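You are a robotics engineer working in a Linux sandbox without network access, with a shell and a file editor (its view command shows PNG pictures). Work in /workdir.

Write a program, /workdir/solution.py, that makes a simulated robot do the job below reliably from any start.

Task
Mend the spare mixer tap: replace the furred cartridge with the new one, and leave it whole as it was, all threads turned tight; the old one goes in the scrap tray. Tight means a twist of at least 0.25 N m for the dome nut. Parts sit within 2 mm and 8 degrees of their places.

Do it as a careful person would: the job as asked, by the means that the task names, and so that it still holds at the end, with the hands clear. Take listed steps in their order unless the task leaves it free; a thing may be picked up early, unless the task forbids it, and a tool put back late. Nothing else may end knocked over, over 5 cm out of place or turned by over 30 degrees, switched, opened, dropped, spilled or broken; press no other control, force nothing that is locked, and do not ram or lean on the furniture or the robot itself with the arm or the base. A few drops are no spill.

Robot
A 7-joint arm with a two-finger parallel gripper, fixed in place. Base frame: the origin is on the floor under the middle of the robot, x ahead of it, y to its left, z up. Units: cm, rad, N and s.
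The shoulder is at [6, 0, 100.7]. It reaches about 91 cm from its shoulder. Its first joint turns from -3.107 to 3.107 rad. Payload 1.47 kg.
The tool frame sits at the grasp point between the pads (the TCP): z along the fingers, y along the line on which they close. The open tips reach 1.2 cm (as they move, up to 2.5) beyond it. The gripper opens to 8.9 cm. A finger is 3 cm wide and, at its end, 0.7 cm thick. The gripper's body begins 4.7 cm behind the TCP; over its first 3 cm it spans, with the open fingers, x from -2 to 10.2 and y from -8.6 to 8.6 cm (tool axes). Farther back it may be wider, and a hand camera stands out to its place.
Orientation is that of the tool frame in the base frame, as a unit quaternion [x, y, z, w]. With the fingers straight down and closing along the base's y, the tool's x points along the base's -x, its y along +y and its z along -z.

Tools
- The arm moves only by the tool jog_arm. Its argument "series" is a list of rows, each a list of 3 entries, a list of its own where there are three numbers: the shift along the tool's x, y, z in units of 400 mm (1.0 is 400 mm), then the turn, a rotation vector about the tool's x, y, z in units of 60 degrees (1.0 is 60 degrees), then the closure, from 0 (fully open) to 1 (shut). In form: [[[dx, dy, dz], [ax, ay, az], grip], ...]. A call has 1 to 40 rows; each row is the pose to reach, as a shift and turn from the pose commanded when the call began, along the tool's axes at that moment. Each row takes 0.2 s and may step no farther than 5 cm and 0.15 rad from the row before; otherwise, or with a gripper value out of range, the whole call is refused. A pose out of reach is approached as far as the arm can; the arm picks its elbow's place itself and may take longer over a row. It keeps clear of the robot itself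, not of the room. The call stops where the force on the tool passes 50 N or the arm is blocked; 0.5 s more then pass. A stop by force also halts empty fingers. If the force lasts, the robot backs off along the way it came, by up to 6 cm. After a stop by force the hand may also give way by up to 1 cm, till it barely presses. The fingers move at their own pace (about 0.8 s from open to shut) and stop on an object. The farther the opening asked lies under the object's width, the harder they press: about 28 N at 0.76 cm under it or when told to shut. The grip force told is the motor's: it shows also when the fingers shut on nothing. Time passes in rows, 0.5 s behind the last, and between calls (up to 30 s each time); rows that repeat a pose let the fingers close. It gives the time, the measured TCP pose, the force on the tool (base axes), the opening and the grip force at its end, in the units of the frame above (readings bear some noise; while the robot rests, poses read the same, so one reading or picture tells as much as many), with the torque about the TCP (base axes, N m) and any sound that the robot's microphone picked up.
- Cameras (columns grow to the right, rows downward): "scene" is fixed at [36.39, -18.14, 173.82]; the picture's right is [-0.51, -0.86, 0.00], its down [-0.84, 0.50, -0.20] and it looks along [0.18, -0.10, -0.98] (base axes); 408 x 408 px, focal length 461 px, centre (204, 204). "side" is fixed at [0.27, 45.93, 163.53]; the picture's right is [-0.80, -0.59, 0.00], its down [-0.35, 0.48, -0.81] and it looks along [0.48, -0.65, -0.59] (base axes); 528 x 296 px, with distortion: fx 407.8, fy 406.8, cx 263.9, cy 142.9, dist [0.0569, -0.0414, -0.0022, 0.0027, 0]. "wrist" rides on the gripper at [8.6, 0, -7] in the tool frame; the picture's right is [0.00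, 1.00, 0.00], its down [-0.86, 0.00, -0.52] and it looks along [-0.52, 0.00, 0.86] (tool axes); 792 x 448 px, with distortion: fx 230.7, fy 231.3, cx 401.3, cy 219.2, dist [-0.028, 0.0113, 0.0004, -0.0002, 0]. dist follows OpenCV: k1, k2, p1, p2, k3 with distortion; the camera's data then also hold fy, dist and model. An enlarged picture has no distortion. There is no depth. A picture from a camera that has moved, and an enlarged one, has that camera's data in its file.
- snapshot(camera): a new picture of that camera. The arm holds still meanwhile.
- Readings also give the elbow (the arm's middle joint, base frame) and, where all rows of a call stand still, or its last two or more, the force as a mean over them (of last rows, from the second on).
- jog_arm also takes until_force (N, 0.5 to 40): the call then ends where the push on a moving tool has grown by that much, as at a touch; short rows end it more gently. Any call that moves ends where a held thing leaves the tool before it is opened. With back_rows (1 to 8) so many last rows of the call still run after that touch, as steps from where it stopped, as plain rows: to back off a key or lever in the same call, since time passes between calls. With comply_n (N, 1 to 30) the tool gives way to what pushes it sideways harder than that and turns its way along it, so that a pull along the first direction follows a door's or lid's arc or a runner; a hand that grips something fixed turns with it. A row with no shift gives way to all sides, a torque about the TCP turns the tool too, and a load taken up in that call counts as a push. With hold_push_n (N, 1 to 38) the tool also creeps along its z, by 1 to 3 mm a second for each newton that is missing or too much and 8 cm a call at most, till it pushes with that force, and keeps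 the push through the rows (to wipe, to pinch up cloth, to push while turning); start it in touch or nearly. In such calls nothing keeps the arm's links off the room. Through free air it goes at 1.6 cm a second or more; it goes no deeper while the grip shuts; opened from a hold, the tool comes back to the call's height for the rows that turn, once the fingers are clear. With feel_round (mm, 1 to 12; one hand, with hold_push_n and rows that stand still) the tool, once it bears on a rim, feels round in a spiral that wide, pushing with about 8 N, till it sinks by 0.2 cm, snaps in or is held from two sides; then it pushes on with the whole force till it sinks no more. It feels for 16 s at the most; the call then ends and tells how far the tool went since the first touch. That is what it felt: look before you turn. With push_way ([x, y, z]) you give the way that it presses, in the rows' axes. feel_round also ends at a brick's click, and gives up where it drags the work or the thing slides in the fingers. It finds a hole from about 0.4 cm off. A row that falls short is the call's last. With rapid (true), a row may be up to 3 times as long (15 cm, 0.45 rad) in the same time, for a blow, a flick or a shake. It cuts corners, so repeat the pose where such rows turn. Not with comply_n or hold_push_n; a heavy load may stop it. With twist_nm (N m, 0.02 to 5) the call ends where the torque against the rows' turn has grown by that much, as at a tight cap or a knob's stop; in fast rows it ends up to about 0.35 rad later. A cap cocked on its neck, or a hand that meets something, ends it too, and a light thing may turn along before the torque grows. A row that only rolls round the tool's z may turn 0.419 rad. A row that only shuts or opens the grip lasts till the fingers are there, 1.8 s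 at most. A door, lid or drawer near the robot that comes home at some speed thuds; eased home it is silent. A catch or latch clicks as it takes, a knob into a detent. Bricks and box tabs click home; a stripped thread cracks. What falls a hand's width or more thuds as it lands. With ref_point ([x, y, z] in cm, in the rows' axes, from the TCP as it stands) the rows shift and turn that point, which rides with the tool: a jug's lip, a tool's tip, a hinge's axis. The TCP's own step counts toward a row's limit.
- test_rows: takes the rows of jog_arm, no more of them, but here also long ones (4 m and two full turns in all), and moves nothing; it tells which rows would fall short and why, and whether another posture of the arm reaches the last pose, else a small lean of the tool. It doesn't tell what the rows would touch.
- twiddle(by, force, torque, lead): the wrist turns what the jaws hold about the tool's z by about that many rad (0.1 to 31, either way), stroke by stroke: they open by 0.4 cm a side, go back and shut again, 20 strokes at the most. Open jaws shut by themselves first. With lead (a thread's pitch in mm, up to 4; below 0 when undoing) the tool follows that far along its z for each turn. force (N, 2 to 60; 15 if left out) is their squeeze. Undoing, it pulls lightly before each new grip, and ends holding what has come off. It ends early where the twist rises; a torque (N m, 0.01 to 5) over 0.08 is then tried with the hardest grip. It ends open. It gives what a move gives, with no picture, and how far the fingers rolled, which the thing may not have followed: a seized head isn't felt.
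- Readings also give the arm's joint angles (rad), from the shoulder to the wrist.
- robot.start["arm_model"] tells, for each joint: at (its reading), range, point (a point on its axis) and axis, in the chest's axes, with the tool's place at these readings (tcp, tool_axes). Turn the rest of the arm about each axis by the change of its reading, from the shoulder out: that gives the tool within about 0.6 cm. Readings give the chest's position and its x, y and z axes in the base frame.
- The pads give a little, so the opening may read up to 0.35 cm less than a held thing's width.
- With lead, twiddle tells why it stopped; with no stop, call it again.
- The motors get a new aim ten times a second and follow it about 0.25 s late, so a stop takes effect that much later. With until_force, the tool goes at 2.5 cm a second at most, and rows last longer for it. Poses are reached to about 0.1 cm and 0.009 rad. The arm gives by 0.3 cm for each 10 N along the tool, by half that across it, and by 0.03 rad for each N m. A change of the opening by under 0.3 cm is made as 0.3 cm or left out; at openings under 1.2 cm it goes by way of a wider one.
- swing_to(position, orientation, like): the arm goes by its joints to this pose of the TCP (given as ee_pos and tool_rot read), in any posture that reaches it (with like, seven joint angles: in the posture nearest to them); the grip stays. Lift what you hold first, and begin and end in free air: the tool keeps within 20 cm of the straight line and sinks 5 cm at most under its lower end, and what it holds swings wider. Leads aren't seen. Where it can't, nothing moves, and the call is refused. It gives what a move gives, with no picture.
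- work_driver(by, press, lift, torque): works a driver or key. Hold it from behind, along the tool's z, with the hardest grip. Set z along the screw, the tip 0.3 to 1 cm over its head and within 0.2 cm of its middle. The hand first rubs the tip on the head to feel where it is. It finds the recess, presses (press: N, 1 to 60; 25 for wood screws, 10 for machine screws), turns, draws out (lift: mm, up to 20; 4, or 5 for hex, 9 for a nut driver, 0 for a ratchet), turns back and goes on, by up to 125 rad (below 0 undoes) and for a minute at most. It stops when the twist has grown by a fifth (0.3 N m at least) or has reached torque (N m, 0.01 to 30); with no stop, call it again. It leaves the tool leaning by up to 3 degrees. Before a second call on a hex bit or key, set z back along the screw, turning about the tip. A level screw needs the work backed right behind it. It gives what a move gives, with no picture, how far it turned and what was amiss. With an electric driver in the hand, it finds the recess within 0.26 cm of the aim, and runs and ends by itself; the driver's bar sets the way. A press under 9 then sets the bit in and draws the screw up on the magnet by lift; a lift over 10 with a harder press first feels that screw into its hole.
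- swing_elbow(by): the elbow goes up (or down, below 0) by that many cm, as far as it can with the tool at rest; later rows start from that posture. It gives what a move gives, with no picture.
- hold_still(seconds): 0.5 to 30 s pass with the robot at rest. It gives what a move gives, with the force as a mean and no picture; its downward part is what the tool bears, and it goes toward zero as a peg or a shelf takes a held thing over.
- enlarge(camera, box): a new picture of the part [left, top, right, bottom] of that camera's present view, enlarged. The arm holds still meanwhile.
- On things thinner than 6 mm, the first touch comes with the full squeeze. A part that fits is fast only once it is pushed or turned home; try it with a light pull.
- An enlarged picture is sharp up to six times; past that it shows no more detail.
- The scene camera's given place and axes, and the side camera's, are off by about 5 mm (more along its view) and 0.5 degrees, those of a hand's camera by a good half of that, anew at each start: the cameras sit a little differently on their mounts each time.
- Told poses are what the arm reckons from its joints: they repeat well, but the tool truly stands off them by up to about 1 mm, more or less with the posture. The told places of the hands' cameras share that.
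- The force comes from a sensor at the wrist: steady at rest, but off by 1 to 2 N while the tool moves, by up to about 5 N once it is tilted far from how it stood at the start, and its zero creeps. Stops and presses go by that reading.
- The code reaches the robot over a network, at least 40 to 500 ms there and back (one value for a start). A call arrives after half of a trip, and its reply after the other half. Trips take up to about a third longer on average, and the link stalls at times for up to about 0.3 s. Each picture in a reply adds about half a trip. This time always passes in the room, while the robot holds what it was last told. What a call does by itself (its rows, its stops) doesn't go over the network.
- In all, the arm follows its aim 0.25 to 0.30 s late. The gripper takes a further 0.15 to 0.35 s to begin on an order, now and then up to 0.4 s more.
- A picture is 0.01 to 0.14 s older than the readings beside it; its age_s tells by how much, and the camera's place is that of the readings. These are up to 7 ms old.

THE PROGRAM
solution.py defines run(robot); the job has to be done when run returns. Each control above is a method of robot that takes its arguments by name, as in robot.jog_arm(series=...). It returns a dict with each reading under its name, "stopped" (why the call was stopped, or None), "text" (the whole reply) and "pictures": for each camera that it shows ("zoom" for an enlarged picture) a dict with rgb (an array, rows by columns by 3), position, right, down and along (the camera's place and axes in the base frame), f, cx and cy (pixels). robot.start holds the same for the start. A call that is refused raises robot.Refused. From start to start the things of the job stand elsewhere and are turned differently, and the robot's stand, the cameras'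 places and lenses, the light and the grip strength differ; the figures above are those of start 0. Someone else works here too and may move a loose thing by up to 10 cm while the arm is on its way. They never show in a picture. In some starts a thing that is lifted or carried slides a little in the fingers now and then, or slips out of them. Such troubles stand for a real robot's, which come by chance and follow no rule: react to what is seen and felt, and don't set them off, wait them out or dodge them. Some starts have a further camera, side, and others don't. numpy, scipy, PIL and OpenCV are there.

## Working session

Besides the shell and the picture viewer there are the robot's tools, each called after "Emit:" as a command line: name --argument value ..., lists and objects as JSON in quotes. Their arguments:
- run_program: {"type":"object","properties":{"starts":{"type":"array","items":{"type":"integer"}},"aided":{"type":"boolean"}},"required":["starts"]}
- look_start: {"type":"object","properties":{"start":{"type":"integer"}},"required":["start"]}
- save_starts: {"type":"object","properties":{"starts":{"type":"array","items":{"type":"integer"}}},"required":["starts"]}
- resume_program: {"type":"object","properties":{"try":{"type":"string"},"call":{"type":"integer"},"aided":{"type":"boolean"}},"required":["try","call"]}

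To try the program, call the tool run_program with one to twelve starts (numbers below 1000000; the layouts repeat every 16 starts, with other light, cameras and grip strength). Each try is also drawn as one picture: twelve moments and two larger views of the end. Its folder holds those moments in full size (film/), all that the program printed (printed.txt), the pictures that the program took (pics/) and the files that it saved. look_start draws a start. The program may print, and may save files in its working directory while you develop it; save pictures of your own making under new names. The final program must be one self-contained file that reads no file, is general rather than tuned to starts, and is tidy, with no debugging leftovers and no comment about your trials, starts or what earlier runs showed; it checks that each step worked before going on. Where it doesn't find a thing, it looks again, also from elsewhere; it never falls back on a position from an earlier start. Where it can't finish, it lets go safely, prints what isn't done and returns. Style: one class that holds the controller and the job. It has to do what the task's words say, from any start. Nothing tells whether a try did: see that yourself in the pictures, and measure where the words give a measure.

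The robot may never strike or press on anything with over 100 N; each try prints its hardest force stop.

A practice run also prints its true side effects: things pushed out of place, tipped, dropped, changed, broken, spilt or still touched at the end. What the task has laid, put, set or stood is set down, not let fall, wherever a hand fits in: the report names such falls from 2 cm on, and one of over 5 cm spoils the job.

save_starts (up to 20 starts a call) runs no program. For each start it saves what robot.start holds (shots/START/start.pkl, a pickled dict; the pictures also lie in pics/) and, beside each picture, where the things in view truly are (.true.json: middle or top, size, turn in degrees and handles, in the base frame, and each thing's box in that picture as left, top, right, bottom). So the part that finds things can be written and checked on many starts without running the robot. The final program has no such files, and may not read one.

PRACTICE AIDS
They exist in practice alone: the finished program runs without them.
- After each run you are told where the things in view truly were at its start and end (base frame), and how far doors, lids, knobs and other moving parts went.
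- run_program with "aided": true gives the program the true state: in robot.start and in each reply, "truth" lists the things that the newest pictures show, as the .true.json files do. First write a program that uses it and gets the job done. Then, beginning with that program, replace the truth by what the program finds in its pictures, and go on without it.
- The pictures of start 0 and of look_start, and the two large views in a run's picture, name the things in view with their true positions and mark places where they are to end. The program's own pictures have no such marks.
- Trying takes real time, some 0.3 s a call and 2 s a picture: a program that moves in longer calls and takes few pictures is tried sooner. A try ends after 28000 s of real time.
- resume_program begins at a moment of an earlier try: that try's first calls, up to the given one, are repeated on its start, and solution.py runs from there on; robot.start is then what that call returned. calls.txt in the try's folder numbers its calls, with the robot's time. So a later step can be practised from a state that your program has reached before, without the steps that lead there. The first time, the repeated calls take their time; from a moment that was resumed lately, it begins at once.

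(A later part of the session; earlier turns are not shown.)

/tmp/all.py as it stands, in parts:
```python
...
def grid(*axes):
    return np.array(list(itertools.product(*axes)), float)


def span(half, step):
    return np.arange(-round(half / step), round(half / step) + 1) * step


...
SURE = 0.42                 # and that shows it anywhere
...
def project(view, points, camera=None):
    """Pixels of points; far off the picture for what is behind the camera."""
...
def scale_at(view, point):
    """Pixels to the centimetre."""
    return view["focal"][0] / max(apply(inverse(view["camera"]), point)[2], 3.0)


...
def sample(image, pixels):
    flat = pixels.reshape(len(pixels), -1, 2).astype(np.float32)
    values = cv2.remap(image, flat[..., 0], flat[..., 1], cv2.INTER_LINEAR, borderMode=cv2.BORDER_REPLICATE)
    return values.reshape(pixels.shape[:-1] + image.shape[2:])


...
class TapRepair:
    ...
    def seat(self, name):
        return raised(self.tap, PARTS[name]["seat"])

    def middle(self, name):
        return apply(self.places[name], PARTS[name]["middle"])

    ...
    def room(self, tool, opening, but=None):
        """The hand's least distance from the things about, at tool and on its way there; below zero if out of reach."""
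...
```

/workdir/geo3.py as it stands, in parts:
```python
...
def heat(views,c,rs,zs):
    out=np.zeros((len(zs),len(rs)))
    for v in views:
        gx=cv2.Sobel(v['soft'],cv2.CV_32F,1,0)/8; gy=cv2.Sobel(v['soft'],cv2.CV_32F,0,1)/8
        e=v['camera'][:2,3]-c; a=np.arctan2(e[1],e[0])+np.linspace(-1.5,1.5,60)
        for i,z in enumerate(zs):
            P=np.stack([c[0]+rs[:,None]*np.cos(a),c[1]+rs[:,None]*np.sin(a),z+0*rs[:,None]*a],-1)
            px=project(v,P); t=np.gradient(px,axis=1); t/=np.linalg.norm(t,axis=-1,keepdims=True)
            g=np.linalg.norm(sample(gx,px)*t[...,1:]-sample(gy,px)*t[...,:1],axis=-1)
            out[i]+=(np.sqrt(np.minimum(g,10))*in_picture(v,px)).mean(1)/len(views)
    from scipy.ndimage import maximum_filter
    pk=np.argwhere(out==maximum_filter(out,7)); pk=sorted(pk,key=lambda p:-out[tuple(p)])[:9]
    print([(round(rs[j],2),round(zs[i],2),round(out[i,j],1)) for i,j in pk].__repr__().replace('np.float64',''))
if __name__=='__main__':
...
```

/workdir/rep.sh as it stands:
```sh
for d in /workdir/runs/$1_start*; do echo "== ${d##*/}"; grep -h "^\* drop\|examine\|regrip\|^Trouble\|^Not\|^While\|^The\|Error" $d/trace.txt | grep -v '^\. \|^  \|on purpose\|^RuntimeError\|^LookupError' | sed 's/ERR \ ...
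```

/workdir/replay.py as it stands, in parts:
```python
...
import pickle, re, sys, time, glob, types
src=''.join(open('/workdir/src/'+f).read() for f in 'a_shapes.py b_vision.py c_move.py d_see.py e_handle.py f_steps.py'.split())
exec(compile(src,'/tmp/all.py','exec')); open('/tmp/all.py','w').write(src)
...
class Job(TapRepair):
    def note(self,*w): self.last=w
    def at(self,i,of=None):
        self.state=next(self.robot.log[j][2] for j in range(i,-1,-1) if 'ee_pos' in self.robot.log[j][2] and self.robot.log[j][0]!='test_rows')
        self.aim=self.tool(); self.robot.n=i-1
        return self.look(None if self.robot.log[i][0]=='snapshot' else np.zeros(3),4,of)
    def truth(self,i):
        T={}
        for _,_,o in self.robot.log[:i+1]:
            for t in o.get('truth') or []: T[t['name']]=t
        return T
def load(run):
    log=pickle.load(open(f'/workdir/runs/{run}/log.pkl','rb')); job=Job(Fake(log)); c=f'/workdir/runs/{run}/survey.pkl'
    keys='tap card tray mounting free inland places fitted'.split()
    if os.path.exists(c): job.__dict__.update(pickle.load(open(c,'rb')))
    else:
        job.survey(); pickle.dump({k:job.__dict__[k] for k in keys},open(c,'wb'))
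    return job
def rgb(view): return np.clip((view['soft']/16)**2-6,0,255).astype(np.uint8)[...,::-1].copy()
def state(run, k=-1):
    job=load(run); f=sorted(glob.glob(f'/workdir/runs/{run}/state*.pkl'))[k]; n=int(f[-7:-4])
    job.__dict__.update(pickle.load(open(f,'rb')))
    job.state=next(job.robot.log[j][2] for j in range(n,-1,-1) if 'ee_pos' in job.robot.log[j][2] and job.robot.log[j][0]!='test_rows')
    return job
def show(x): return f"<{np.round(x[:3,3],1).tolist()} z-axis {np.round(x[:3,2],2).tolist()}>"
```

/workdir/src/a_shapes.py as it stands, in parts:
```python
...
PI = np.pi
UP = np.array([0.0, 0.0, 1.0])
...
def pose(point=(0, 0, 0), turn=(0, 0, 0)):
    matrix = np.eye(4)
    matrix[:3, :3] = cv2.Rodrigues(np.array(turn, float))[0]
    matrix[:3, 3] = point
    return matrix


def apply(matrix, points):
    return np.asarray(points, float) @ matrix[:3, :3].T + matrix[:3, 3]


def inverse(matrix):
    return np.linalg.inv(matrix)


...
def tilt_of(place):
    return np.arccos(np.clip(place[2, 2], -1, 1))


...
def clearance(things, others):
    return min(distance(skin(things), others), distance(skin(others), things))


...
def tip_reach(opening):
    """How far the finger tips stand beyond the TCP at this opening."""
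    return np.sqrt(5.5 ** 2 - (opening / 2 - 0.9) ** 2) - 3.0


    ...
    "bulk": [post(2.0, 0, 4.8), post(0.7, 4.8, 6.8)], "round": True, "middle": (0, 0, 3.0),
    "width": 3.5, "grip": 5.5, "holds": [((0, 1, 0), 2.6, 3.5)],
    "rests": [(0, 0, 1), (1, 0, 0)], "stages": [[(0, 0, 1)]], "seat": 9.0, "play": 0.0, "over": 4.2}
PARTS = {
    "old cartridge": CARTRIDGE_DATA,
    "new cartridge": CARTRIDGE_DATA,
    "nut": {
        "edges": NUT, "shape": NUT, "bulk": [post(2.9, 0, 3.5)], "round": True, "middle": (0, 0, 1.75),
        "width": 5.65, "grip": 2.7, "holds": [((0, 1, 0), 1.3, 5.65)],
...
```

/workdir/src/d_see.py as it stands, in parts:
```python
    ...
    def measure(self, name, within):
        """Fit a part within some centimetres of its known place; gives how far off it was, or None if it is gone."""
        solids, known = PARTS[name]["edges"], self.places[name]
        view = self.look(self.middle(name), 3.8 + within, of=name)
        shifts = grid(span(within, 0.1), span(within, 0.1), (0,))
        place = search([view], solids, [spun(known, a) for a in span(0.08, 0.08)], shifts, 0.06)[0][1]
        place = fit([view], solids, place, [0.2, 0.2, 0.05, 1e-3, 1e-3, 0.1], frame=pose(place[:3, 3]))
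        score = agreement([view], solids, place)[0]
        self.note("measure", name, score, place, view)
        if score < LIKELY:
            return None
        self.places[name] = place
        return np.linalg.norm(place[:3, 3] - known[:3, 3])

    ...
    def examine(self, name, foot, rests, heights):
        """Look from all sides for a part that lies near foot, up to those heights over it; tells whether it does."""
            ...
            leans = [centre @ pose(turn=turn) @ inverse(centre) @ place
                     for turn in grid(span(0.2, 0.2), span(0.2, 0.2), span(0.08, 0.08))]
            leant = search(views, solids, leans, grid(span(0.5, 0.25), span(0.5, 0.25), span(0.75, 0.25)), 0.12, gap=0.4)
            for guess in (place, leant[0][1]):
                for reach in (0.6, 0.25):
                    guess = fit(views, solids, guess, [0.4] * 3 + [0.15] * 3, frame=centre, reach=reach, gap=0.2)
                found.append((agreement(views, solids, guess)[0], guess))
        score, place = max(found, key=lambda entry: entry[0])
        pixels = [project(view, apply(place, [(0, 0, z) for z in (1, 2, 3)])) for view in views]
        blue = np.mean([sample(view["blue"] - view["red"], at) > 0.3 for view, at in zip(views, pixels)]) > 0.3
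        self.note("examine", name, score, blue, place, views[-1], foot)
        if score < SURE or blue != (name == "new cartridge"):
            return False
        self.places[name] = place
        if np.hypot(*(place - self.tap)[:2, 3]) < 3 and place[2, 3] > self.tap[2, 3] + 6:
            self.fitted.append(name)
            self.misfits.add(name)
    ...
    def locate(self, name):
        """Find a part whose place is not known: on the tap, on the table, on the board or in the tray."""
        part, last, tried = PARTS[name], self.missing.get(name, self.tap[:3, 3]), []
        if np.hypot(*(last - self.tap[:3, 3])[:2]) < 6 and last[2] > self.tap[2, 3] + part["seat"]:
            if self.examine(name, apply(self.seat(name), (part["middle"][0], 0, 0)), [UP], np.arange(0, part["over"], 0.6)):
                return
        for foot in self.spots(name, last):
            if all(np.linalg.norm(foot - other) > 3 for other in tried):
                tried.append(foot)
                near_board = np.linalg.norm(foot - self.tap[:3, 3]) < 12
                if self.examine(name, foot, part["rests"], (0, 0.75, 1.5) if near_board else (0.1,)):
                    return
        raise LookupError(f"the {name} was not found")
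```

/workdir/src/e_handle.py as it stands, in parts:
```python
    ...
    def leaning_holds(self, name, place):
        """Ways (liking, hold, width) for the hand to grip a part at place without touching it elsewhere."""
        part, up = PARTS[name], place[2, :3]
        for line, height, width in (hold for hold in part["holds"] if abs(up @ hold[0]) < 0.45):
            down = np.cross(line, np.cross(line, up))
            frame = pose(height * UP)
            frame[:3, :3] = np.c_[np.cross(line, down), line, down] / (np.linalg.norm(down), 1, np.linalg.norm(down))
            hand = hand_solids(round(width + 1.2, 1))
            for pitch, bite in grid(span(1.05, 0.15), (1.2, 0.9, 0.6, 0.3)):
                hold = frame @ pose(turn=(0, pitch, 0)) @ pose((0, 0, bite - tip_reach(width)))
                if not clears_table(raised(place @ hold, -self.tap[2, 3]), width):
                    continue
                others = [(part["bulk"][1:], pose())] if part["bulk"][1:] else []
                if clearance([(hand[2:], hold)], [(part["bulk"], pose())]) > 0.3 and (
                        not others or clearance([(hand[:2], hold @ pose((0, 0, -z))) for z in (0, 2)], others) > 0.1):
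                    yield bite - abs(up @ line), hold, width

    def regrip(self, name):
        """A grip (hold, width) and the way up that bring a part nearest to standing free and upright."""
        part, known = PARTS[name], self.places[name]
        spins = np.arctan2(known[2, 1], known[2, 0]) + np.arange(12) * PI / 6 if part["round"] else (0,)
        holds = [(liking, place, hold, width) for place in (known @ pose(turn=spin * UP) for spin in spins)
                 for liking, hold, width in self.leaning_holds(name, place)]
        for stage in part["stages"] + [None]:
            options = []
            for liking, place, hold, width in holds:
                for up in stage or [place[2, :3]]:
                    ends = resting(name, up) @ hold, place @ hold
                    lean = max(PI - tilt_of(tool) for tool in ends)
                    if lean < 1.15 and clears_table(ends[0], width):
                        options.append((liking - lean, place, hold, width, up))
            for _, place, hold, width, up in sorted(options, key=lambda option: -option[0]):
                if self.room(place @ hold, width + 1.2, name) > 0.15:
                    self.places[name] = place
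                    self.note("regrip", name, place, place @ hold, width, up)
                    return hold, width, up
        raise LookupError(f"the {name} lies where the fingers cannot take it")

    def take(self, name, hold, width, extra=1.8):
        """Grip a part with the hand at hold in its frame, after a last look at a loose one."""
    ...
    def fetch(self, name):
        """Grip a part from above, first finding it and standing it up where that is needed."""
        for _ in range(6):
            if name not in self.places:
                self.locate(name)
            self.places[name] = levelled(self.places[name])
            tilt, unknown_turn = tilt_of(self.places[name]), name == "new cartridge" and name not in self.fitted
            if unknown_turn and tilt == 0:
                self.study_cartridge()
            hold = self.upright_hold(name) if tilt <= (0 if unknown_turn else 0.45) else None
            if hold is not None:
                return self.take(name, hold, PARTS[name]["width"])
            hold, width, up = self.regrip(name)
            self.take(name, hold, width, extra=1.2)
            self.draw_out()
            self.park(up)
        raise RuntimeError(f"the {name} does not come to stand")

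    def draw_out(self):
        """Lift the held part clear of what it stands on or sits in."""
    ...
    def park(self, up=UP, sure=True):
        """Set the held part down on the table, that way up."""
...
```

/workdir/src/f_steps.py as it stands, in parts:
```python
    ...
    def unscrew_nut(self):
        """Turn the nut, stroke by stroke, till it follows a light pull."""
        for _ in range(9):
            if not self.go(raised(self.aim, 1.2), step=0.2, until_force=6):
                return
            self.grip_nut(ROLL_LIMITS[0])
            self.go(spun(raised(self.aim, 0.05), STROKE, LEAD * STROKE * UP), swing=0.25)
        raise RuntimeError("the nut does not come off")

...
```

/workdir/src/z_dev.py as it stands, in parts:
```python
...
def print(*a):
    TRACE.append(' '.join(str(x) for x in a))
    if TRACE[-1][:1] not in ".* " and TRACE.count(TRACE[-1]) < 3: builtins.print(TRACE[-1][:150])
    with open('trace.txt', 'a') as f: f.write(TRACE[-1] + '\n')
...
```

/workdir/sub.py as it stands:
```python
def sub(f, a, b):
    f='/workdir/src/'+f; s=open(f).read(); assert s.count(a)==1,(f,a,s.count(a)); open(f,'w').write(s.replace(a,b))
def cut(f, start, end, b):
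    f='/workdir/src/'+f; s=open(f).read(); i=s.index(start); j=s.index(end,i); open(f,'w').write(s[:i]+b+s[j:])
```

```bash
cd /workdir && cat src/b_vision.py; ls
```

```text
# Pictures

def as_view(picture):
    """A picture with its camera, its tints against white, and a soft copy for finding edges."""
    camera = np.eye(4)
    camera[:3] = np.stack([picture["right"], picture["down"], picture["along"], picture["position"]], 1)
    rgb = picture["rgb"].astype(np.float32) + 6
    some = rgb[::4, ::4].reshape(-1, 3)
    low, high = np.percentile(some.sum(1), [70, 95])
    white = np.median(some[(some.sum(1) >= low) & (some.sum(1) <= high)], 0)
    logs = np.log(cv2.GaussianBlur(rgb, (0, 0), 0.8) / white)
    return {"told": camera, "camera": camera, "covers": [], "fields": {},
            "focal": np.array([picture["f"], picture.get("fy", picture["f"])]),
            "centre": np.array([picture["cx"], picture["cy"]]) - 0.5,
            "dist": np.array(picture.get("dist", np.zeros(5)), float),
            "size": np.array(rgb.shape[1::-1]), "soft": cv2.GaussianBlur(16 * np.sqrt(rgb), (0, 0), 1.0),
            "red": logs[..., 0] - logs[..., 1], "blue": logs[..., 2] - logs[..., 1], "light": np.exp(logs[..., 1])}


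def eye_of(view):
    return view["camera"][:3, 3]


def project(view, points, camera=None):
    """Pixels of points; far off the picture for what is behind the camera."""
    local = apply(inverse(view["camera"] if camera is None else camera), points)
    x, y = np.moveaxis(np.clip(local[..., :2] / np.maximum(local[..., 2:], 1e-3), -2.5, 2.5), -1, 0)
    k1, k2, p1, p2, k3 = view["dist"][:5]
    rr = x * x + y * y
    gain = 1 + rr * (k1 + rr * (k2 + rr * k3))
    bent = np.stack([x * gain + 2 * p1 * x * y + p2 * (rr + 2 * x * x),
                     y * gain + 2 * p2 * x * y + p1 * (rr + 2 * y * y)], -1)
    return np.where(local[..., 2:] > 0.5, bent * view["focal"] + view["centre"], -1e4)


def on_level(view, pixels, z):
    """The points at height z that show at these pixels."""
    matrix = np.diag([*view["focal"], 1.0])
    matrix[:2, 2] = view["centre"]
    flat = cv2.undistortPoints(np.array(pixels, float).reshape(-1, 1, 2), matrix, view["dist"]).reshape(-1, 2)
    rays = np.c_[flat, np.ones(len(flat))] @ view["camera"][:3, :3].T
    return eye_of(view) + rays * ((z - eye_of(view)[2]) / np.minimum(rays[:, 2:], -1e-3))


def scale_at(view, point):
    """Pixels to the centimetre."""
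    return view["focal"][0] / max(apply(inverse(view["camera"]), point)[2], 3.0)


def in_sight(view, points):
    pixels = project(view, points)
    seen = ((pixels > 3) & (pixels < view["size"] - 4)).all(-1)
    for solids, place in view["covers"]:
        seen &= ~hidden(solids, apply(inverse(place), points), apply(inverse(place), eye_of(view)))
    return seen


def sample(image, pixels):
    flat = pixels.reshape(len(pixels), -1, 2).astype(np.float32)
    values = cv2.remap(image, flat[..., 0], flat[..., 1], cv2.INTER_LINEAR, borderMode=cv2.BORDER_REPLICATE)
    return values.reshape(pixels.shape[:-1] + image.shape[2:])


def uncovered(view, things):
    """A picture that is 1 where the things do not show, with some margin round them."""
    mask = np.ones(view["size"][::-1], np.uint8)
    for solids, place in things:
        for solid in solids:
            pixels = project(view, apply(place, solid["skin"])).round().astype(np.int32)
            if (pixels > -5000).any():
                cv2.fillConvexPoly(mask, cv2.convexHull(pixels[pixels[:, 0] > -5000]), 0)
    return cv2.erode(mask, np.ones((17, 17), np.uint8))


def sharpness(view):
    """A picture of the sharp edges, which leaves out shadows and grain."""
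    bend = np.abs(cv2.Laplacian(cv2.GaussianBlur(view["soft"].mean(-1), (0, 0), 0.8), cv2.CV_32F))
    return np.clip(bend - max(0.5, 4 * np.median(bend)), 0, 1.5)


def blobs(view, colour, least, bridge=1):
    """Pixels of the patches of a colour, largest first; gaps up to bridge pixels are spanned."""
    red, blue = view["red"], view["blue"]
    mask = {"wood": (red > 0.09) & (red < 0.4) & (blue < -0.14) & (blue > -0.55) & (view["light"] > 0.22),
            "red": (red > 0.45) & (blue > -0.3),
            "blue": (blue - red > 0.42) & (red < -0.08) & (blue > 0.2)}[colour].astype(np.uint8)
    mask = cv2.morphologyEx(mask, cv2.MORPH_OPEN, np.ones((3, 3), np.uint8))
    labels = cv2.connectedComponents(cv2.dilate(mask, np.ones((bridge, bridge), np.uint8)))[1] * mask
    counts = np.bincount(labels.ravel())[1:]
    return [np.argwhere(labels == i + 1)[:, ::-1].astype(float) for i in np.argsort(-counts)[:12] if counts[i] >= least]


def rectangle(points):
    """Middle, long side, short side and direction of the smallest rectangle round level points."""
    middle, sides, degrees = cv2.minAreaRect(points[:, :2].astype(np.float32))
    return (np.array([*middle, points[0, 2]]), max(sides), min(sides),
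            np.radians(degrees + (90 if sides[1] > sides[0] else 0)))


def find_board(view):
    """The middle of the wooden board, its distance judged by its size; or None."""
    eye = eye_of(view)
    for pixels in blobs(view, "wood", 150, bridge=9):
        middle, long, short, _ = rectangle(on_level(view, pixels, eye[2] - 50))
        point = eye + (middle - eye) * 24.6 / (long + short)
        if long < 1.6 * short and 50 < point[2] < 100 and np.hypot(*point[:2]) < 100:
            return point
    return None


def find_dots(view, z):
    """Pixels of the lever's red and blue dots, which lie at about height z; or None."""
    def dots(colour):
        for pixels in blobs(view, colour, 6):
            _, long, short, _ = rectangle(on_level(view, pixels, z))
            if 0.3 < short and long < 0.9:
                yield pixels.mean(0)

    for pair in itertools.product(dots("red"), dots("blue")):
        if 0.55 < np.linalg.norm(np.subtract(*on_level(view, pair, z))) < 1.05:
            return np.array(pair)
    return None


def seen_edges(view, solids, place, gap):
    """The edge points of a model that are in sight, with their pixels and normals in the picture."""
    eye = apply(inverse(place), eye_of(view))
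    points, ways = outline(solids, eye, gap)
    keep = ~hidden(solids, points, eye) & in_sight(view, apply(place, points))
    points, ahead = apply(place, points[keep]), apply(place, points[keep] + 0.01 * ways[keep])
    pixels = project(view, points)
    along = project(view, ahead) - pixels
    return points, pixels, along[:, ::-1] * (-1, 1) / (np.linalg.norm(along, axis=1, keepdims=True) + 1e-9)


def edge_field(view, blur):
    """Strength and doubled direction of the picture's edges, spread over blur pixels."""
    blur = round(blur, 0)
    if blur not in view["fields"]:
        gx, gy = (cv2.Sobel(view["soft"], cv2.CV_32F, i, 1 - i, scale=1 / 8) for i in (1, 0))
        field = np.stack([(gx * gx - gy * gy).sum(-1), 2 * (gx * gy).sum(-1)], -1)
        field /= (gx * gx + gy * gy).sum(-1, keepdims=True) + 6
        field = cv2.GaussianBlur(field, (0, 0), blur + 0.3) * np.float32(np.hypot(blur / 2, 1))
        field[[0, -1]] = field[:, [0, -1]] = 0
        view["fields"][blur] = field
    return view["fields"][blur]


def agreement(views, solids, place, shifts=np.zeros((1, 3)), blur=0.0, gap=0.25):
    """How well the pictures' edges agree with the model's, for each shift of it: up to about 1."""
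    total, count = np.zeros(len(shifts)), 0
    for view in views:
        points, _, normals = seen_edges(view, solids, place, gap)
        if len(points):
            field = edge_field(view, blur * scale_at(view, place[:3, 3]))
            doubled = np.c_[normals[:, 0] ** 2 - normals[:, 1] ** 2, 2 * normals[:, 0] * normals[:, 1]]
            total += np.tanh((sample(field, project(view, points + shifts[:, None])) * doubled).sum(-1)).sum(1)
            count += len(points)
    return total / (count + 5)


def search(views, solids, places, shifts, blur, gap=0.25):
    """The (score, pose) of the best shift of each of the places, best first."""
    found = []
    for place in places:
        scores = agreement(views, solids, place, shifts, blur, gap)
        found.append((scores.max(), spun(place, 0, shifts[scores.argmax()])))
    return sorted(found, key=lambda entry: -entry[0])


def nearest_edges(view, pixels, normals, reach):
    """Offset in pixels and strength of the likeliest edge of the picture along each normal."""
    steps = np.arange(-int(reach) - 2, int(reach) + 3)
    across = np.array([-2.0, 0.0, 2.0])[:, None] * (normals[:, ::-1] * (-1, 1))[:, None, None]
    strip = sample(view["soft"], pixels[:, None, None] + steps[:, None, None] * normals[:, None, None] + across).mean(2)
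    slope = np.linalg.norm(strip[:, 2:] - strip[:, :-2], axis=-1) / 2
    before, middle, after = slope[:, :-2], slope[:, 1:-1], slope[:, 2:]
    peaks = middle * ((middle >= before) & (middle > after))
    best = (np.sqrt(np.minimum(peaks, 12)) * np.exp(-(steps[2:-2] / reach) ** 2)).argmax(1)
    a, b, c = (values[np.arange(len(best)), best] for values in (before, peaks, after))
    return steps[2:-2][best] + np.clip(0.5 * (a - c) / np.minimum(a - 2 * b + c, -1e-6), -0.5, 0.5), b


def fit(views, solids, place, slack, frame=None, reach=0.2, gap=0.12):
    """Refine the pose of a model on the pictures' edges.

    slack gives the expected errors of shift and turn in frame (the model's own if
    left out). Six more entries refine the cameras' common mounting too, in the views.
    """
    frame, slack = place if frame is None else frame, np.array(slack, float)
    start, cameras, change = place, [view["camera"] for view in views], np.zeros(len(slack))

    def placed(values):
        return frame @ pose(values[:3], values[3:6]) @ inverse(frame) @ start

    def mounted(camera, values):
        return camera @ pose(values[6:9], values[9:]) if len(values) > 6 else camera

    for share in (1, 0.7, 0.5, 0.35, 0.25, 0.2):
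        slopes, offsets, spreads = [], [], []
        for view, camera in zip(views, cameras):
            points, pixels, normals = seen_edges(view, solids, place, gap)
            if len(points) < 5:
                continue
            window = max(2.5, share * reach * scale_at(view, points.mean(0)))
            offset, strength = nearest_edges(view, pixels, normals, window)
            moved = [project(view, apply(placed(change + step) @ inverse(place), points), mounted(camera, change + step))
                     for step in np.diag(slack) * 0.01]
            clear = strength > 1.2
            slopes.append((((np.array(moved) - pixels) * normals).sum(-1).T * 100)[clear])
            offsets.append(offset[clear])
            spreads.append(np.full(clear.sum(), window / 3.5))
        if not slopes:
            break
        slope, offset, spread = np.vstack(slopes), np.concatenate(offsets), np.concatenate(spreads)
        step = np.zeros(len(slack))
        for _ in range(8):
            weight = 0.2 / (spread ** 2 + (slope @ step - offset) ** 2)
            step = np.linalg.solve(slope.T @ (slope * weight[:, None]) + np.eye(len(slack)),
                                   slope.T @ (weight * offset) - change / slack)
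        change += step * slack
        place = placed(change)
        for view, camera in zip(views, cameras):
            view["camera"] = mounted(camera, change)
    return place


def fit_dots(sightings, place, mounting, free_height):
    """The lever's pose and the camera's mounting that best explain (view, pixels of the dots)."""
    slack = np.array([9, 9, 9 if free_height else 1e-3, 9, 0.3, 0.3, 0.3, 0.006, 0.006, 0.006])

    def unpack(values):
        return spun(place, values[3], values[:3]), mounting @ pose(values[4:7], values[7:])

    def misses(values):
        lever, mount = unpack(values)
        return np.concatenate([(project(view, apply(lever, DOTS), view["told"] @ mount) - pixels).ravel()
                               / scale_at(view, lever[:3, 3]) / 0.02 for view, pixels in sightings] + [values / slack])

    return unpack(least_squares(misses, np.zeros(10), loss="soft_l1", x_scale=np.minimum(slack, 0.3)).x)


base.py
build.sh
cases.pkl
col.py
drop.py
dump.py
e1.py
e2.py
e3.py
e4.py
eng.py
geo.py
geo2.py
geo3.py
geo4.py
geo5.py
geo6.py
models.py
mont.py
old
pics
rect.py
rep.sh
replay.py
runs
shots
solution.py
src
start0
sub.py
t1.py
t2.py
t3.py
t4.py
t5.py
```

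```bash
cd /workdir && sh rep.sh 015; cat t5.py; ls runs | tail -30
```

```text
== 015_start13
* drop nut <[-0.08, 5.55, 16.2] yaw -57.2 tilt 0.2>
* 102 examine nut 0.26 False <[63.51, -13.41, 84.3] yaw 0.2 tilt 2.8> [63.48, -13.42, 84.38] E[-27.46, 61.94, 9.15] truetilt 90
* 129 examine nut 0.18 False <[65.82, -24.74, 77.17] yaw -8.1 tilt 89.9> [65.67, -26.48, 74.0] E[-26.81, 50.9, 0.27] truetilt 90
* 143 examine nut 0.46 False <[64.69, 34.73, 72.85] yaw 5.0 tilt 5.0> [64.21, 30.22, 74.01] E[-26.35, 110.08, -2.31] truetilt 90
* drop old cartridge <[4.61, -2.14, 13.24] yaw -62.9 tilt 0.9>
* 176 examine old cartridge 0.11 False <[62.15, -12.29, 85.41] yaw 0.3 tilt 12.3> [63.48, -13.42, 83.0] E[10.89, 9.09, 12.86] truetilt 90
* 203 examine old cartridge 0.48 False <[54.55, -20.29, 75.74] yaw 5.8 tilt 90.7> [49.37, -16.98, 74.0] E[-0.01, 0.02, -0.17] truetilt 90
Trouble: the old cartridge lies where the fingers cannot take it.
Trouble: the old cartridge lies where the fingers cannot take it.
Not done: scrapping the furred cartridge, fitting the new cartridge, screwing the nut on tight, pressing the lever home.
== 015_start14
* drop nut <[-1.53, -8.99, 5.2] yaw -57.1 tilt 0.2>
* 124 examine nut 0.58 False <[50.23, -8.06, 74.01] yaw -3.8 tilt 0.3> [54.71, -12.37, 74.03] E[0.02, 0.05, -0.04] truetilt 0
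* drop old cartridge <[21.9, -10.03, 3.4] yaw 60.0 tilt 0.0>
* 172 examine old cartridge 0.47 False <[53.65, -35.23, 74.4] yaw 1.2 tilt 0.2> [53.87, -35.18, 74.03] E[0.05, 0.01, -0.0] truetilt 0
* drop new cartridge <[-6.52, -1.12, 11.82] yaw 18.6 tilt 0.2>
* 224 examine new cartridge 0.53 True <[59.91, -6.82, 75.75] yaw -91.7 tilt 91.0> [59.79, -4.75, 74.03] E[0.05, 0.08, 0.02] truetilt 90
* 224 regrip new cartridge <[59.91, -6.82, 75.75] yaw -91.5 tilt 91.0> <[60.0, -3.55, 77.09] yaw -91.5 tilt 154.2> 3.5 [0 0 1]
* drop lever <[-6.73, 6.83, 6.96] yaw 0.1 tilt 0.2>
* 373 examine lever 0.56 False <[76.46, -8.88, 76.69] yaw 99.7 tilt 175.1> [77.04, -10.33, 74.03] E[0.11, 0.04, -0.08] truetilt 176
* 373 regrip lever <[76.46, -8.88, 76.69] yaw 99.7 tilt 175.1> <[76.47, -8.98, 76.64] yaw -80.3 tilt 179.8> 4.4 [0.09, -0.0, -1.0]
* 420 examine lever 0.57 False <[67.81, -0.15, 76.77] yaw 144.5 tilt 175.2> [68.34, -0.55, 74.04] E[0.03, 0.03, -0.01] truetilt 176
* 420 regrip lever <[67.81, -0.15, 76.77] yaw 144.5 tilt 175.2> <[67.89, -0.2, 76.72] yaw -35.5 tilt 180.0> 4.4 [0.08, 0.0, -1.0]
* 466 examine lever 0.59 False <[67.66, -0.13, 76.78] yaw 144.7 tilt 174.8> [68.26, -0.63, 74.04] E[0.01, 0.05, 0.03] truetilt 176
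* 466 regrip lever <[67.66, -0.13, 76.78] yaw 144.7 tilt 174.8> <[68.15, 0.74, 77.92] yaw -125.3 tilt 145.3> 4.4 [-0.15 -0.99 0]
* drop lever <[-15.14, 3.88, 6.59] yaw -159.7 tilt 125.6>
* 511 examine lever 0.55 False <[73.48, 3.63, 76.17] yaw -140.1 tilt 89.1> [72.72, 2.29, 74.04] E[0.05, 0.09, -0.06] truetilt 89
* 511 regrip lever <[73.48, 3.63, 76.17] yaw -140.1 tilt 89.1> <[72.58, 2.61, 78.35] yaw -55.6 tilt 171.4> 2.7 [0 0.64 0.77]
* 559 examine lever 0.56 False <[52.1, -6.75, 74.03] yaw -65.8 tilt 0.2> [53.64, -9.37, 74.03] E[0.02, 0.07, 0.02] truetilt 0
The tap is mended.
== 015_start15
* drop old cartridge <[0.58, -0.22, 13.42] yaw -7.8 tilt 0.8>
* 125 examine old cartridge 0.31 False <[68.25, -13.41, 84.83] yaw 8.7 tilt 24.7> [68.48, -13.44, 83.02] E[0.12, -0.14, -0.13] truetilt 33
* 152 examine old cartridge 0.21 True <[69.95, 36.74, 75.5] yaw 85.4 tilt 101.7> [69.4, 30.18, 74.03] E[0.75, 45.62, -13.33] truetilt 33
* 166 examine old cartridge 0.12 False <[65.89, -10.82, 76.11] yaw -77.5 tilt 106.9> [63.89, -4.45, 74.02] E[-3.69, 4.55, -13.01] truetilt 33
* 193 examine old cartridge 0.16 False <[74.74, -13.78, 76.11] yaw 168.7 tilt 99.4> [81.91, -13.56, 74.02] E[9.15, -2.09, -12.55] truetilt 33
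* 206 examine old cartridge 0.53 True <[77.43, -5.77, 74.06] yaw 0.3 tilt 1.1> [73.49, -3.92, 74.02] E[9.39, 5.82, -10.44] truetilt 46
* 233 examine old cartridge 0.09 False <[46.99, -14.46, 75.68] yaw -179.0 tilt 76.7> [48.99, -14.48, 74.02] E[-17.71, -2.45, -11.44] truetilt 46
* 260 examine old cartridge 0.09 False <[76.31, 7.47, 75.61] yaw 17.1 tilt 82.1> [75.95, 8.86, 74.03] E[5.14, 18.14, -11.82] truetilt 46
* 274 examine old cartridge 0.18 False <[64.61, -6.66, 74.24] yaw 105.0 tilt 76.0> [63.47, -8.45, 74.02] E[-3.1, 1.86, -12.62] truetilt 58
* 288 examine old cartridge 0.51 False <[77.42, -5.83, 73.97] yaw -0.0 tilt 0.6> [73.47, -8.43, 74.02] E[9.09, 5.7, -10.23] truetilt 64
Trouble: the new cartridge does not stand where it was seen.
* 348 examine new cartridge 0.18 False <[55.33, -40.86, 75.15] yaw -99.0 tilt 75.1> [57.92, -35.82, 74.02] E[-2.75, -1.97, -1.81] truetilt 0
* 362 examine new cartridge 0.21 False <[70.54, 36.52, 75.6] yaw 61.8 tilt 104.1> [69.76, 30.32, 74.03] E[10.9, 69.11, -3.01] truetilt 0
* 376 examine new cartridge 0.14 False <[69.86, -23.22, 75.65] yaw 6.7 tilt 82.1> [70.41, -24.03, 74.02] E[8.23, 11.84, -1.68] truetilt 0
* 403 examine new cartridge 0.15 False <[74.47, -9.45, 73.58] yaw -179.2 tilt 77.0> [78.95, -6.26, 74.02] E[19.48, 26.33, -3.45] truetilt 0
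* 416 examine new cartridge 0.17 False <[74.33, -15.23, 76.12] yaw 178.6 tilt 99.2> [79.04, -14.47, 74.02] E[19.39, 20.54, -2.2] truetilt 0
* 442 examine new cartridge 0.19 False <[69.82, -18.26, 75.38] yaw 177.1 tilt 97.9> [77.39, -18.53, 74.02] E[14.89, 17.41, -2.86] truetilt 0
* 468 examine new cartridge 0.05 False <[79.96, 8.5, 73.79] yaw 4.8 tilt 19.6> [77.23, 8.22, 74.03] E[22.8, 43.79, -0.82] truetilt 0
* 481 examine new cartridge 0.18 False <[63.3, -8.91, 73.54] yaw 174.5 tilt 69.7> [63.47, -8.45, 74.02] E[8.2, 26.78, -3.12] truetilt 0
* 495 examine new cartridge 0.17 False <[73.56, -8.84, 76.37] yaw -7.3 tilt 102.3> [73.47, -8.43, 74.02] E[11.94, 26.91, -2.13] truetilt 0
* 509 examine new cartridge 0.38 False <[67.25, -13.39, 73.14] yaw -4.7 tilt 21.6> [63.49, -18.45, 74.02] E[9.03, 20.82, -1.56] truetilt 0
* 523 examine new cartridge 0.35 False <[73.97, -18.27, 74.6] yaw 1.2 tilt 85.4> [73.49, -18.43, 74.02] E[12.29, 17.17, -2.9] truetilt 0
Trouble: the new cartridge was not found.
* 549 examine new cartridge 0.2 False <[54.86, -30.22, 74.87] yaw 120.0 tilt 72.9> [58.17, -35.61, 74.02] E[-1.76, 2.6, -1.92] truetilt 0
* 563 examine new cartridge 0.2 True <[70.69, 36.37, 75.46] yaw 62.3 tilt 98.5> [69.9, 30.33, 74.03] E[11.04, 68.89, -2.82] truetilt 0
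* 577 examine new cartridge 0.15 False <[69.88, -26.56, 73.31] yaw 8.7 tilt 77.0> [70.63, -24.44, 74.02] E[8.31, 8.54, -3.7] truetilt 0
* 603 examine new cartridge 0.06 False <[78.26, -8.31, 74.51] yaw 4.6 tilt 10.8> [82.68, -8.9, 74.02] E[20.61, 27.2, 0.05] truetilt 0
* 616 examine new cartridge 0.13 False <[74.52, -15.31, 76.46] yaw 176.4 tilt 101.8> [81.83, -18.9, 74.02] E[19.55, 20.22, -2.03] truetilt 0
* 642 examine new cartridge 0.08 False <[77.12, -20.25, 74.18] yaw -24.7 tilt 69.1> [79.16, -23.56, 74.02] E[15.83, 16.45, -2.42] truetilt 0
* 668 examine new cartridge 0.05 False <[78.89, 9.66, 74.95] yaw -5.0 tilt 15.7> [81.0, 7.04, 74.03] E[20.44, 44.21, 0.38] truetilt 0
* 681 examine new cartridge 0.22 False <[63.25, -9.05, 73.52] yaw 175.3 tilt 71.8> [63.47, -8.45, 74.02] E[8.19, 26.67, -3.26] truetilt 0
* 695 examine new cartridge 0.19 False <[73.86, -8.84, 75.8] yaw -3.9 tilt 97.5> [73.47, -8.43, 74.02] E[12.19, 26.76, -2.42] truetilt 0
* 709 examine new cartridge 0.27 False <[63.11, -18.1, 75.66] yaw 178.0 tilt 95.3> [63.49, -18.45, 74.02] E[8.2, 17.59, -2.43] truetilt 0
* 723 examine new cartridge 0.34 False <[73.96, -18.31, 74.58] yaw 0.3 tilt 85.6> [73.49, -18.43, 74.02] E[12.27, 17.18, -2.93] truetilt 0
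Trouble: the new cartridge was not found.
Not done: fitting the new cartridge, screwing the nut on tight, pressing the lever home.
== 015_start2
* drop lever <[-10.39, -1.46, 5.76] yaw 66.9 tilt 0.5>
* 75 examine lever 0.56 False <[33.81, 42.8, 74.02] yaw 19.5 tilt 0.4> [35.44, 43.22, 74.03] E[0.01, -0.07, 0.0] truetilt 0
* drop nut <[-7.1, 1.81, 14.52] yaw -57.6 tilt 0.3>
* 142 examine nut 0.57 False <[44.84, 50.58, 77.5] yaw 0.8 tilt 179.7> [44.52, 50.01, 74.02] E[0.04, -0.01, 0.05] truetilt 180
* drop old cartridge <[14.89, -6.97, 6.09] yaw 154.4 tilt 0.3>
* 186 examine old cartridge 0.48 False <[47.09, 26.18, 75.7] yaw -44.4 tilt 90.5> [46.02, 27.68, 74.02] E[-0.15, -0.25, -0.03] truetilt 90
Trouble: the old cartridge lies where the fingers cannot take it.
Trouble: the old cartridge lies where the fingers cannot take it.
Not done: scrapping the furred cartridge, fitting the new cartridge, screwing the nut on tight, pressing the lever home.
== 015_start4
* drop lever <[-4.64, -0.73, 16.47] yaw 29.4 tilt 0.2>
* 59 examine lever 0.15 False <[69.67, -26.92, 90.77] yaw 85.5 tilt 1.8> [68.38, -25.49, 88.09] E[4.6, -26.6, 17.19] truetilt 176
* 86 examine lever 0.59 False <[63.49, 0.06, 76.73] yaw -118.3 tilt 175.0> [65.21, 2.06, 74.0] E[-0.1, 0.04, -0.04] truetilt 176
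* drop old cartridge <[2.95, -1.39, 13.34] yaw -39.2 tilt 1.0>
* 163 examine old cartridge 0.15 False <[69.58, -23.78, 85.2] yaw 1.8 tilt 18.2> [68.38, -23.49, 82.99] E[6.63, -16.28, 12.67] truetilt 90
* 190 examine old cartridge 0.48 False <[63.96, -10.31, 75.69] yaw -82.1 tilt 91.0> [63.44, -7.81, 74.0] E[-0.36, -0.06, -0.17] truetilt 90
Trouble: the old cartridge lies where the fingers cannot take it.
Trouble: the old cartridge lies where the fingers cannot take it.
Not done: scrapping the furred cartridge, fitting the new cartridge, screwing the nut on tight, pressing the lever home.
from replay import *
for run in ['015_start2','015_start4','015_start13']:
    job=state(run); name='old cartridge'; known=job.places[name]; part=PARTS[name]
    print(run, {k:show(inverse(job.tap)@v) for k,v in job.places.items()})
    spins=np.arctan2(known[2,1],known[2,0])+np.arange(12)*PI/6
    H=[(l,place,h,w) for place in (known@pose(turn=s*UP) for s in spins) for l,h,w in job.leaning_holds(name,place)]
    out={}
    for l,place,h,w in H:
        t=place@h; key=(round(np.degrees(PI-tilt_of(t))/5)*5, round(float(t[2,0]>0)), round(float(t[:3,2]@known[:3,2]>0)))
        out[key]=max(out.get(key,-9),round(job.room(t,w+1.2,name),2))
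    print(len(H), sorted(out.items()))
008_start1
008_start2
008_start3
008_start4
008_start5
008_start6
009_start0
010_start5
011_start0
012_start1
012_start3
012_start5
012_start6
012_start7
012_start8
013_start1
013_start3
013_start5
013_start6
013_start7
013_start8
014_start10
014_start11
014_start12
014_start9
015_start13
015_start14
015_start15
015_start2
015_start4
```

```bash
cd /workdir && python3 - <<'E'
from sub import *
sub('a_shapes.py','''    "width": 3.5, "grip": 5.5, "holds": [((0, 1, 0), 2.6, 3.5)],
''','''    "width": 3.5, "grip": 5.5,
    "holds": [((0, 1, 0), height, 3.5) for height in (2.6, 1.2, 3.8, 0.0)] + [((0, 0, 1), 3.4, 6.8)],
''')
sub('e_handle.py','''                others = [(part["bulk"][1:], pose())] if part["bulk"][1:] else []
                if clearance([(hand[2:], hold)], [(part["bulk"], pose())]) > 0.3 and (
                        not others or clearance([(hand[:2], hold @ pose((0, 0, -z))) for z in (0, 2)], others) > 0.1):
                    yield bite - abs(up @ line), hold, width
''','''                if (clearance([(hand[2:], hold)], body) > 0.3
                        and clearance([(hand[:2], hold @ pose((0, 0, -z))) for z in (0, 2)], body) > 0.1):
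                    yield bite - abs(up @ line) - 0.2 * abs(height - part["middle"][2]), hold, width
''')
sub('e_handle.py','''        part, up = PARTS[name], place[2, :3]
''','''        part, up = PARTS[name], place[2, :3]
        body = [(part["bulk"], pose())]
''')
E
cat > t5.py <<'E'
from replay import *
for run in ['015_start2','015_start4','015_start13']:
    job=state(run); name='old cartridge'; known=job.places[name]; part=PARTS[name]
    print(run, {k:show(inverse(job.tap)@v) for k,v in job.places.items()})
    spins=np.arctan2(known[2,1],known[2,0])+np.arange(24)*PI/12
    t0=time.time()
    H=[(l,place,h,w) for place in (known@pose(turn=s*UP) for s in spins) for l,h,w in job.leaning_holds(name,place)]
    out={}
    for l,place,h,w in H:
        t=place@h; key=(w,round(float(apply(h,(0,0,tip_reach(w)-0.7))[2])*2)/2 if w<5 else 0, round(abs(t[2,1]),1))
        r=round(job.room(t,w+1.2,name),2)
        if r>out.get(key,(-9,))[0]: out[key]=(r,round(PI-tilt_of(t),2))
    print(len(H), round(time.time()-t0), [(k,v) for k,v in sorted(out.items()) if v[0]>-0.3])
E
python3 t5.py 2>&1 | sed 's/np.float64//g'
```

```text
015_start2 {'new cartridge': '<[10.2, 4.8, 0.0] z-axis [-0.0, -0.0, 1.0]>', 'lever': '<[-9.9, -4.3, -0.0] z-axis [0.01, 0.0, 1.0]>', 'nut': '<[-7.6, 9.0, 3.5] z-axis [-0.0, 0.0, -1.0]>', 'old cartridge': '<[11.2, -6.7, 1.7] z-axis [-1.0, -0.01, -0.01]>'}
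1056 6 [((3.5, 0.0, (0.3)), ((0.89), (0.3))), ((3.5, 1.0, (0.3)), ((0.9), (0.3))), ((3.5, 2.5, (0.3)), ((0.79), (0.4))), ((3.5, 3.5, (0.3)), ((0.73), (0.4))), ((3.5, 4.0, (0.3)), ((0.45), (0.3)))]
015_start4 {'new cartridge': '<[-8.1, -10.8, -0.0] z-axis [-0.0, -0.0, 1.0]>', 'lever': '<[-23.5, -5.0, 2.7] z-axis [-0.08, 0.03, -1.0]>', 'nut': '<[-14.0, 0.0, -0.0] z-axis [0.0, 0.0, 1.0]>', 'old cartridge': '<[-13.2, -4.5, 1.7] z-axis [-0.99, -0.14, -0.02]>'}
1012 7 [((3.5, 4.0, (0.0)), ((0.07), (0.9))), ((3.5, 4.0, (0.3)), ((-0.17), (0.4)))]
015_start13 {'new cartridge': '<[-11.9, 0.9, -0.0] z-axis [-0.0, -0.0, 1.0]>', 'lever': '<[-2.0, -12.0, -0.0] z-axis [-0.0, -0.0, 1.0]>', 'nut': '<[-48.2, 1.4, -1.2] z-axis [0.03, -0.08, 1.0]>', 'old cartridge': '<[6.8, -9.0, 1.7] z-axis [0.1, -0.99, -0.01]>'}
1128 17 [((3.5, 0.0, (0.0)), ((0.42), (0.15))), ((3.5, 0.0, (0.3)), ((0.36), (0.26))), ((3.5, 1.0, (0.3)), ((-0.24), (0.3))), ((3.5, 1.5, (0.3)), ((-0.25), (0.3))), ((3.5, 2.5, (0.3)), ((-0.15), (0.3))), ((3.5, 3.5, (0.3)), ((-0.27), (0.3))), ((3.5, 4.0, (0.3)), ((-0.22), (0.3))), ((6.8, 0, (0.0)), ((1.8), (0.15)))]
```

```bash
cd /workdir && cat > t6.py <<'E'
from replay import *
cases=[('015_start13',203,[54.55,-20.29,75.74]),('015_start14',172,None),('015_start14',224,None),('015_start15',206,None),('015_start15',288,None),('015_start2',186,None),('015_start4',190,None)]
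ims=[]
for run,n,_ in cases:
    job=load(run); log=job.robot.log
    idx=[i for i in range(n,0,-1) if log[i][0]=='enlarge'][:4]
    T=job.truth(n); nm='new cartridge' if (run,n) in (('015_start14',224),('015_start15',206),('015_start15',288)) else 'furred cartridge'
    c=np.array(T[nm]['centre']); out=[]; row=[]
    for i in idx:
        v=job.at(i); px=project(v,c+grid(span(1.2,.3),span(1.2,.3),span(1.2,.3)))
        b,r=sample(v['blue'],px),sample(v['red'],px)
        out.append((round(float(np.mean(b-r>0.3)),2),round(float(np.mean((b-r>0.42)&(r<-0.08)&(b>0.2))),2)))
        im=rgb(v); q=project(v,c).astype(int); h=int(4.5*scale_at(v,c)); im=cv2.copyMakeBorder(im,400,400,400,400,0)[q[1]+400-h:q[1]+400+h,q[0]+400-h:q[0]+400+h]
        row.append(cv2.resize(im,(130,130)) if im.size else np.zeros((130,130,3),np.uint8))
    print(run,n,nm,out); ims.append(np.vstack(row))
cv2.imwrite('pics/blue.png',np.hstack(ims))
E
python3 t6.py
```

```text
015_start13 203 furred cartridge [(0.0, 0.0), (0.0, 0.0), (0.0, 0.0), (0.0, 0.0)]
015_start14 172 furred cartridge [(0.0, 0.0), (0.0, 0.0), (0.0, 0.0), (0.0, 0.0)]
015_start14 224 new cartridge [(0.95, 0.95), (0.96, 0.96), (0.68, 0.67), (0.67, 0.65)]
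015_start15 206 new cartridge [(0.31, 0.3), (0.19, 0.18), (0.31, 0.31), (0.4, 0.39)]
015_start15 288 new cartridge [(0.0, 0.0), (0.22, 0.2), (0.26, 0.24), (0.33, 0.31)]
015_start2 186 furred cartridge [(0.0, 0.0), (0.0, 0.0), (0.0, 0.0), (0.0, 0.0)]
015_start4 190 furred cartridge [(0.0, 0.0), (0.0, 0.0), (0.0, 0.0), (0.0, 0.0)]
```

View /workdir/pics/blue.png

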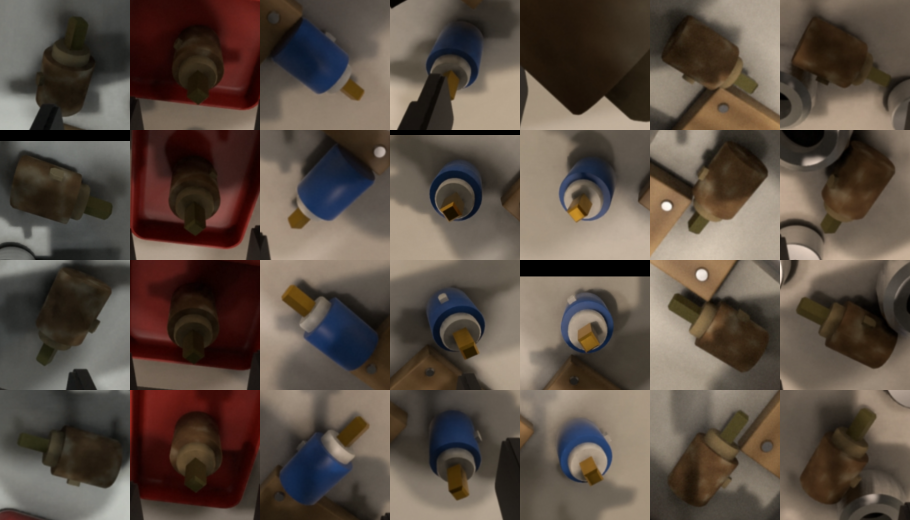

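```bash
cd /workdir && python3 - <<'E'
from sub import *
cut('d_see.py','''        pixels = [project(view, apply(place, [(0, 0, z)''','''        self.places[name] = place
        if np.hypot(*(place - self.tap)''','''        body = apply(place, 0.8 * part["bulk"][0]["skin"])
        blue = np.mean([sample(view["blue"] - view["red"], project(view, body)) > 0.42 for view in views])
        sunk = self.tap[2, 3] - apply(place, part["rim"])[:, 2].min()
        self.note("examine", name, score, blue, sunk, place, views[-1], foot)
        if score < SURE or sunk > 0.4 or (blue > 0.15) != (name == "new cartridge"):
            return False
''')
cut('d_see.py','''            if self.examine(name, apply(self.seat(name)''','''        for foot in self.spots''','''            foot = apply(self.seat(name), (part["middle"][0], 0, 0))
            leans = [(np.sin(angle), 0, np.cos(angle)) for angle in (0, 0.35, 0.7, 1.05)]
            if self.examine(name, foot, leans, np.arange(0, part["over"], 0.6)):
                return
''')
sub('e_handle.py','''        """A grip (hold, width) and the way up that bring a part nearest to standing free and upright."""''','''        """A grip (hold, width) and the way up that bring a part nearest to standing free and upright; or None."""''')
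sub('e_handle.py','''np.arange(12) * PI / 6 if part["round"] else (0,)''','''np.arange(24) * PI / 12 if part["round"] else (0,)''')
sub('e_handle.py','''        raise LookupError(f"the {name} lies where the fingers cannot take it")

''','''        return None

    def shift(self, name):
        """Move a part that lies badly to a free place or, if the fingers cannot get at it, a part beside it."""
        gaps = {other: np.linalg.norm(self.middle(other) - self.middle(name)) for other in self.places
                if other == name or other not in self.fitted + ["old cartridge"]}
        for other in sorted(gaps, key=gaps.get):
            if gaps[other] < 13 and (grip := self.regrip(other)):
                hold, width, up = grip
                self.take(other, hold, width, extra=1.2)
                self.draw_out()
                return self.park(up)
        raise LookupError(f"the {name} lies where the fingers cannot take it")

''')
cut('e_handle.py','''            hold, width, up = self.regrip(name)
''','''        raise RuntimeError(f"the {name} does not come''','''            self.shift(name)
''')
sub('e_handle.py','''        for _ in range(6):
            if name not in self.places:''','''        for _ in range(9):
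            if name not in self.places:''')
E
cat > t5.py <<'E'
from replay import *
for run in ['015_start2','015_start4','015_start13']:
    job=state(run)
    for name in ('old cartridge','nut','lever'):
        t0=time.time(); g=job.regrip(name)
        print(run,name, None if g is None else (show(job.places[name]@g[0]),g[1],np.round(g[2],2)), round(time.time()-t0))
job=load('015_start15'); log=job.robot.log
job.fitted=[]; job.places={k:v for k,v in job.places.items() if k=='new cartridge'}
idx=[i for i in range(125,0,-1) if log[i][0]=='enlarge'][:4][::-1]
job.round_trip=lambda *a:[job.at(i,'old cartridge') for i in idx]
job.missing['old cartridge']=job.tap[:3,3]+15*UP
t0=time.time(); job.spots=lambda *a:[]
try: job.locate('old cartridge')
except LookupError as e: print(e)
print(job.last[1:5],show(job.last[5]),time.time()-t0, job.truth(125)['furred cartridge'])
g=job.regrip('old cartridge'); print(None if g is None else (show(job.places['old cartridge']@g[0]),g[1],np.round(g[2],2)))
E
python3 t5.py 2>&1 | sed 's/np.float64//g' | cut -c1-330
```

```text
015_start2 old cartridge ('<[45.1, 27.5, 77.4] z-axis [0.07, 0.29, -0.96]>', 3.5, array([-0.97, -0.26, -0.01])) 4
015_start2 nut ('<[44.8, 50.6, 77.1] z-axis [0.0, 0.0, -1.0]>', 5.65, array([ 0.01,  0.  , -1.  ])) 8
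015_start2 lever None 1
015_start4 old cartridge None 7
015_start4 nut ('<[68.5, -9.5, 76.5] z-axis [-0.0, -0.0, -1.0]>', 5.65, array([0, 0, 1])) 1
015_start4 lever ('<[63.5, 0.1, 76.7] z-axis [-0.01, 0.0, -1.0]>', 4.4, array([ 0.09, -0.01, -1.  ])) 0
015_start13 old cartridge ('<[51.2, -20.6, 76.4] z-axis [0.01, 0.0, -1.0]>', 6.8, array([ 0.5 , -0.87, -0.01])) 2
015_start13 nut None 0
015_start13 lever ('<[51.5, -11.4, 76.6] z-axis [0.0, 0.0, -1.0]>', 4.4, array([0, 0, 1])) 0
('old cartridge', (0.4868720512449671), (0.0), (-10.347073590023882)) <[68.2, -13.9, 85.2] z-axis [0.25, 0.49, 0.84]> 42.67336845397949 {'name': 'furred cartridge', 'centre': [68.9, -12.2, 88.1], 'size': [3.5, 3.8, 6.8], 'yaw': -124.0, 'tilt': 33, 'foot_top_z': [84.2, 92.0]}
('<[69.0, -12.3, 88.6] z-axis [-0.13, -0.26, -0.96]>', 3.5, array([0, 0, 1]))
```

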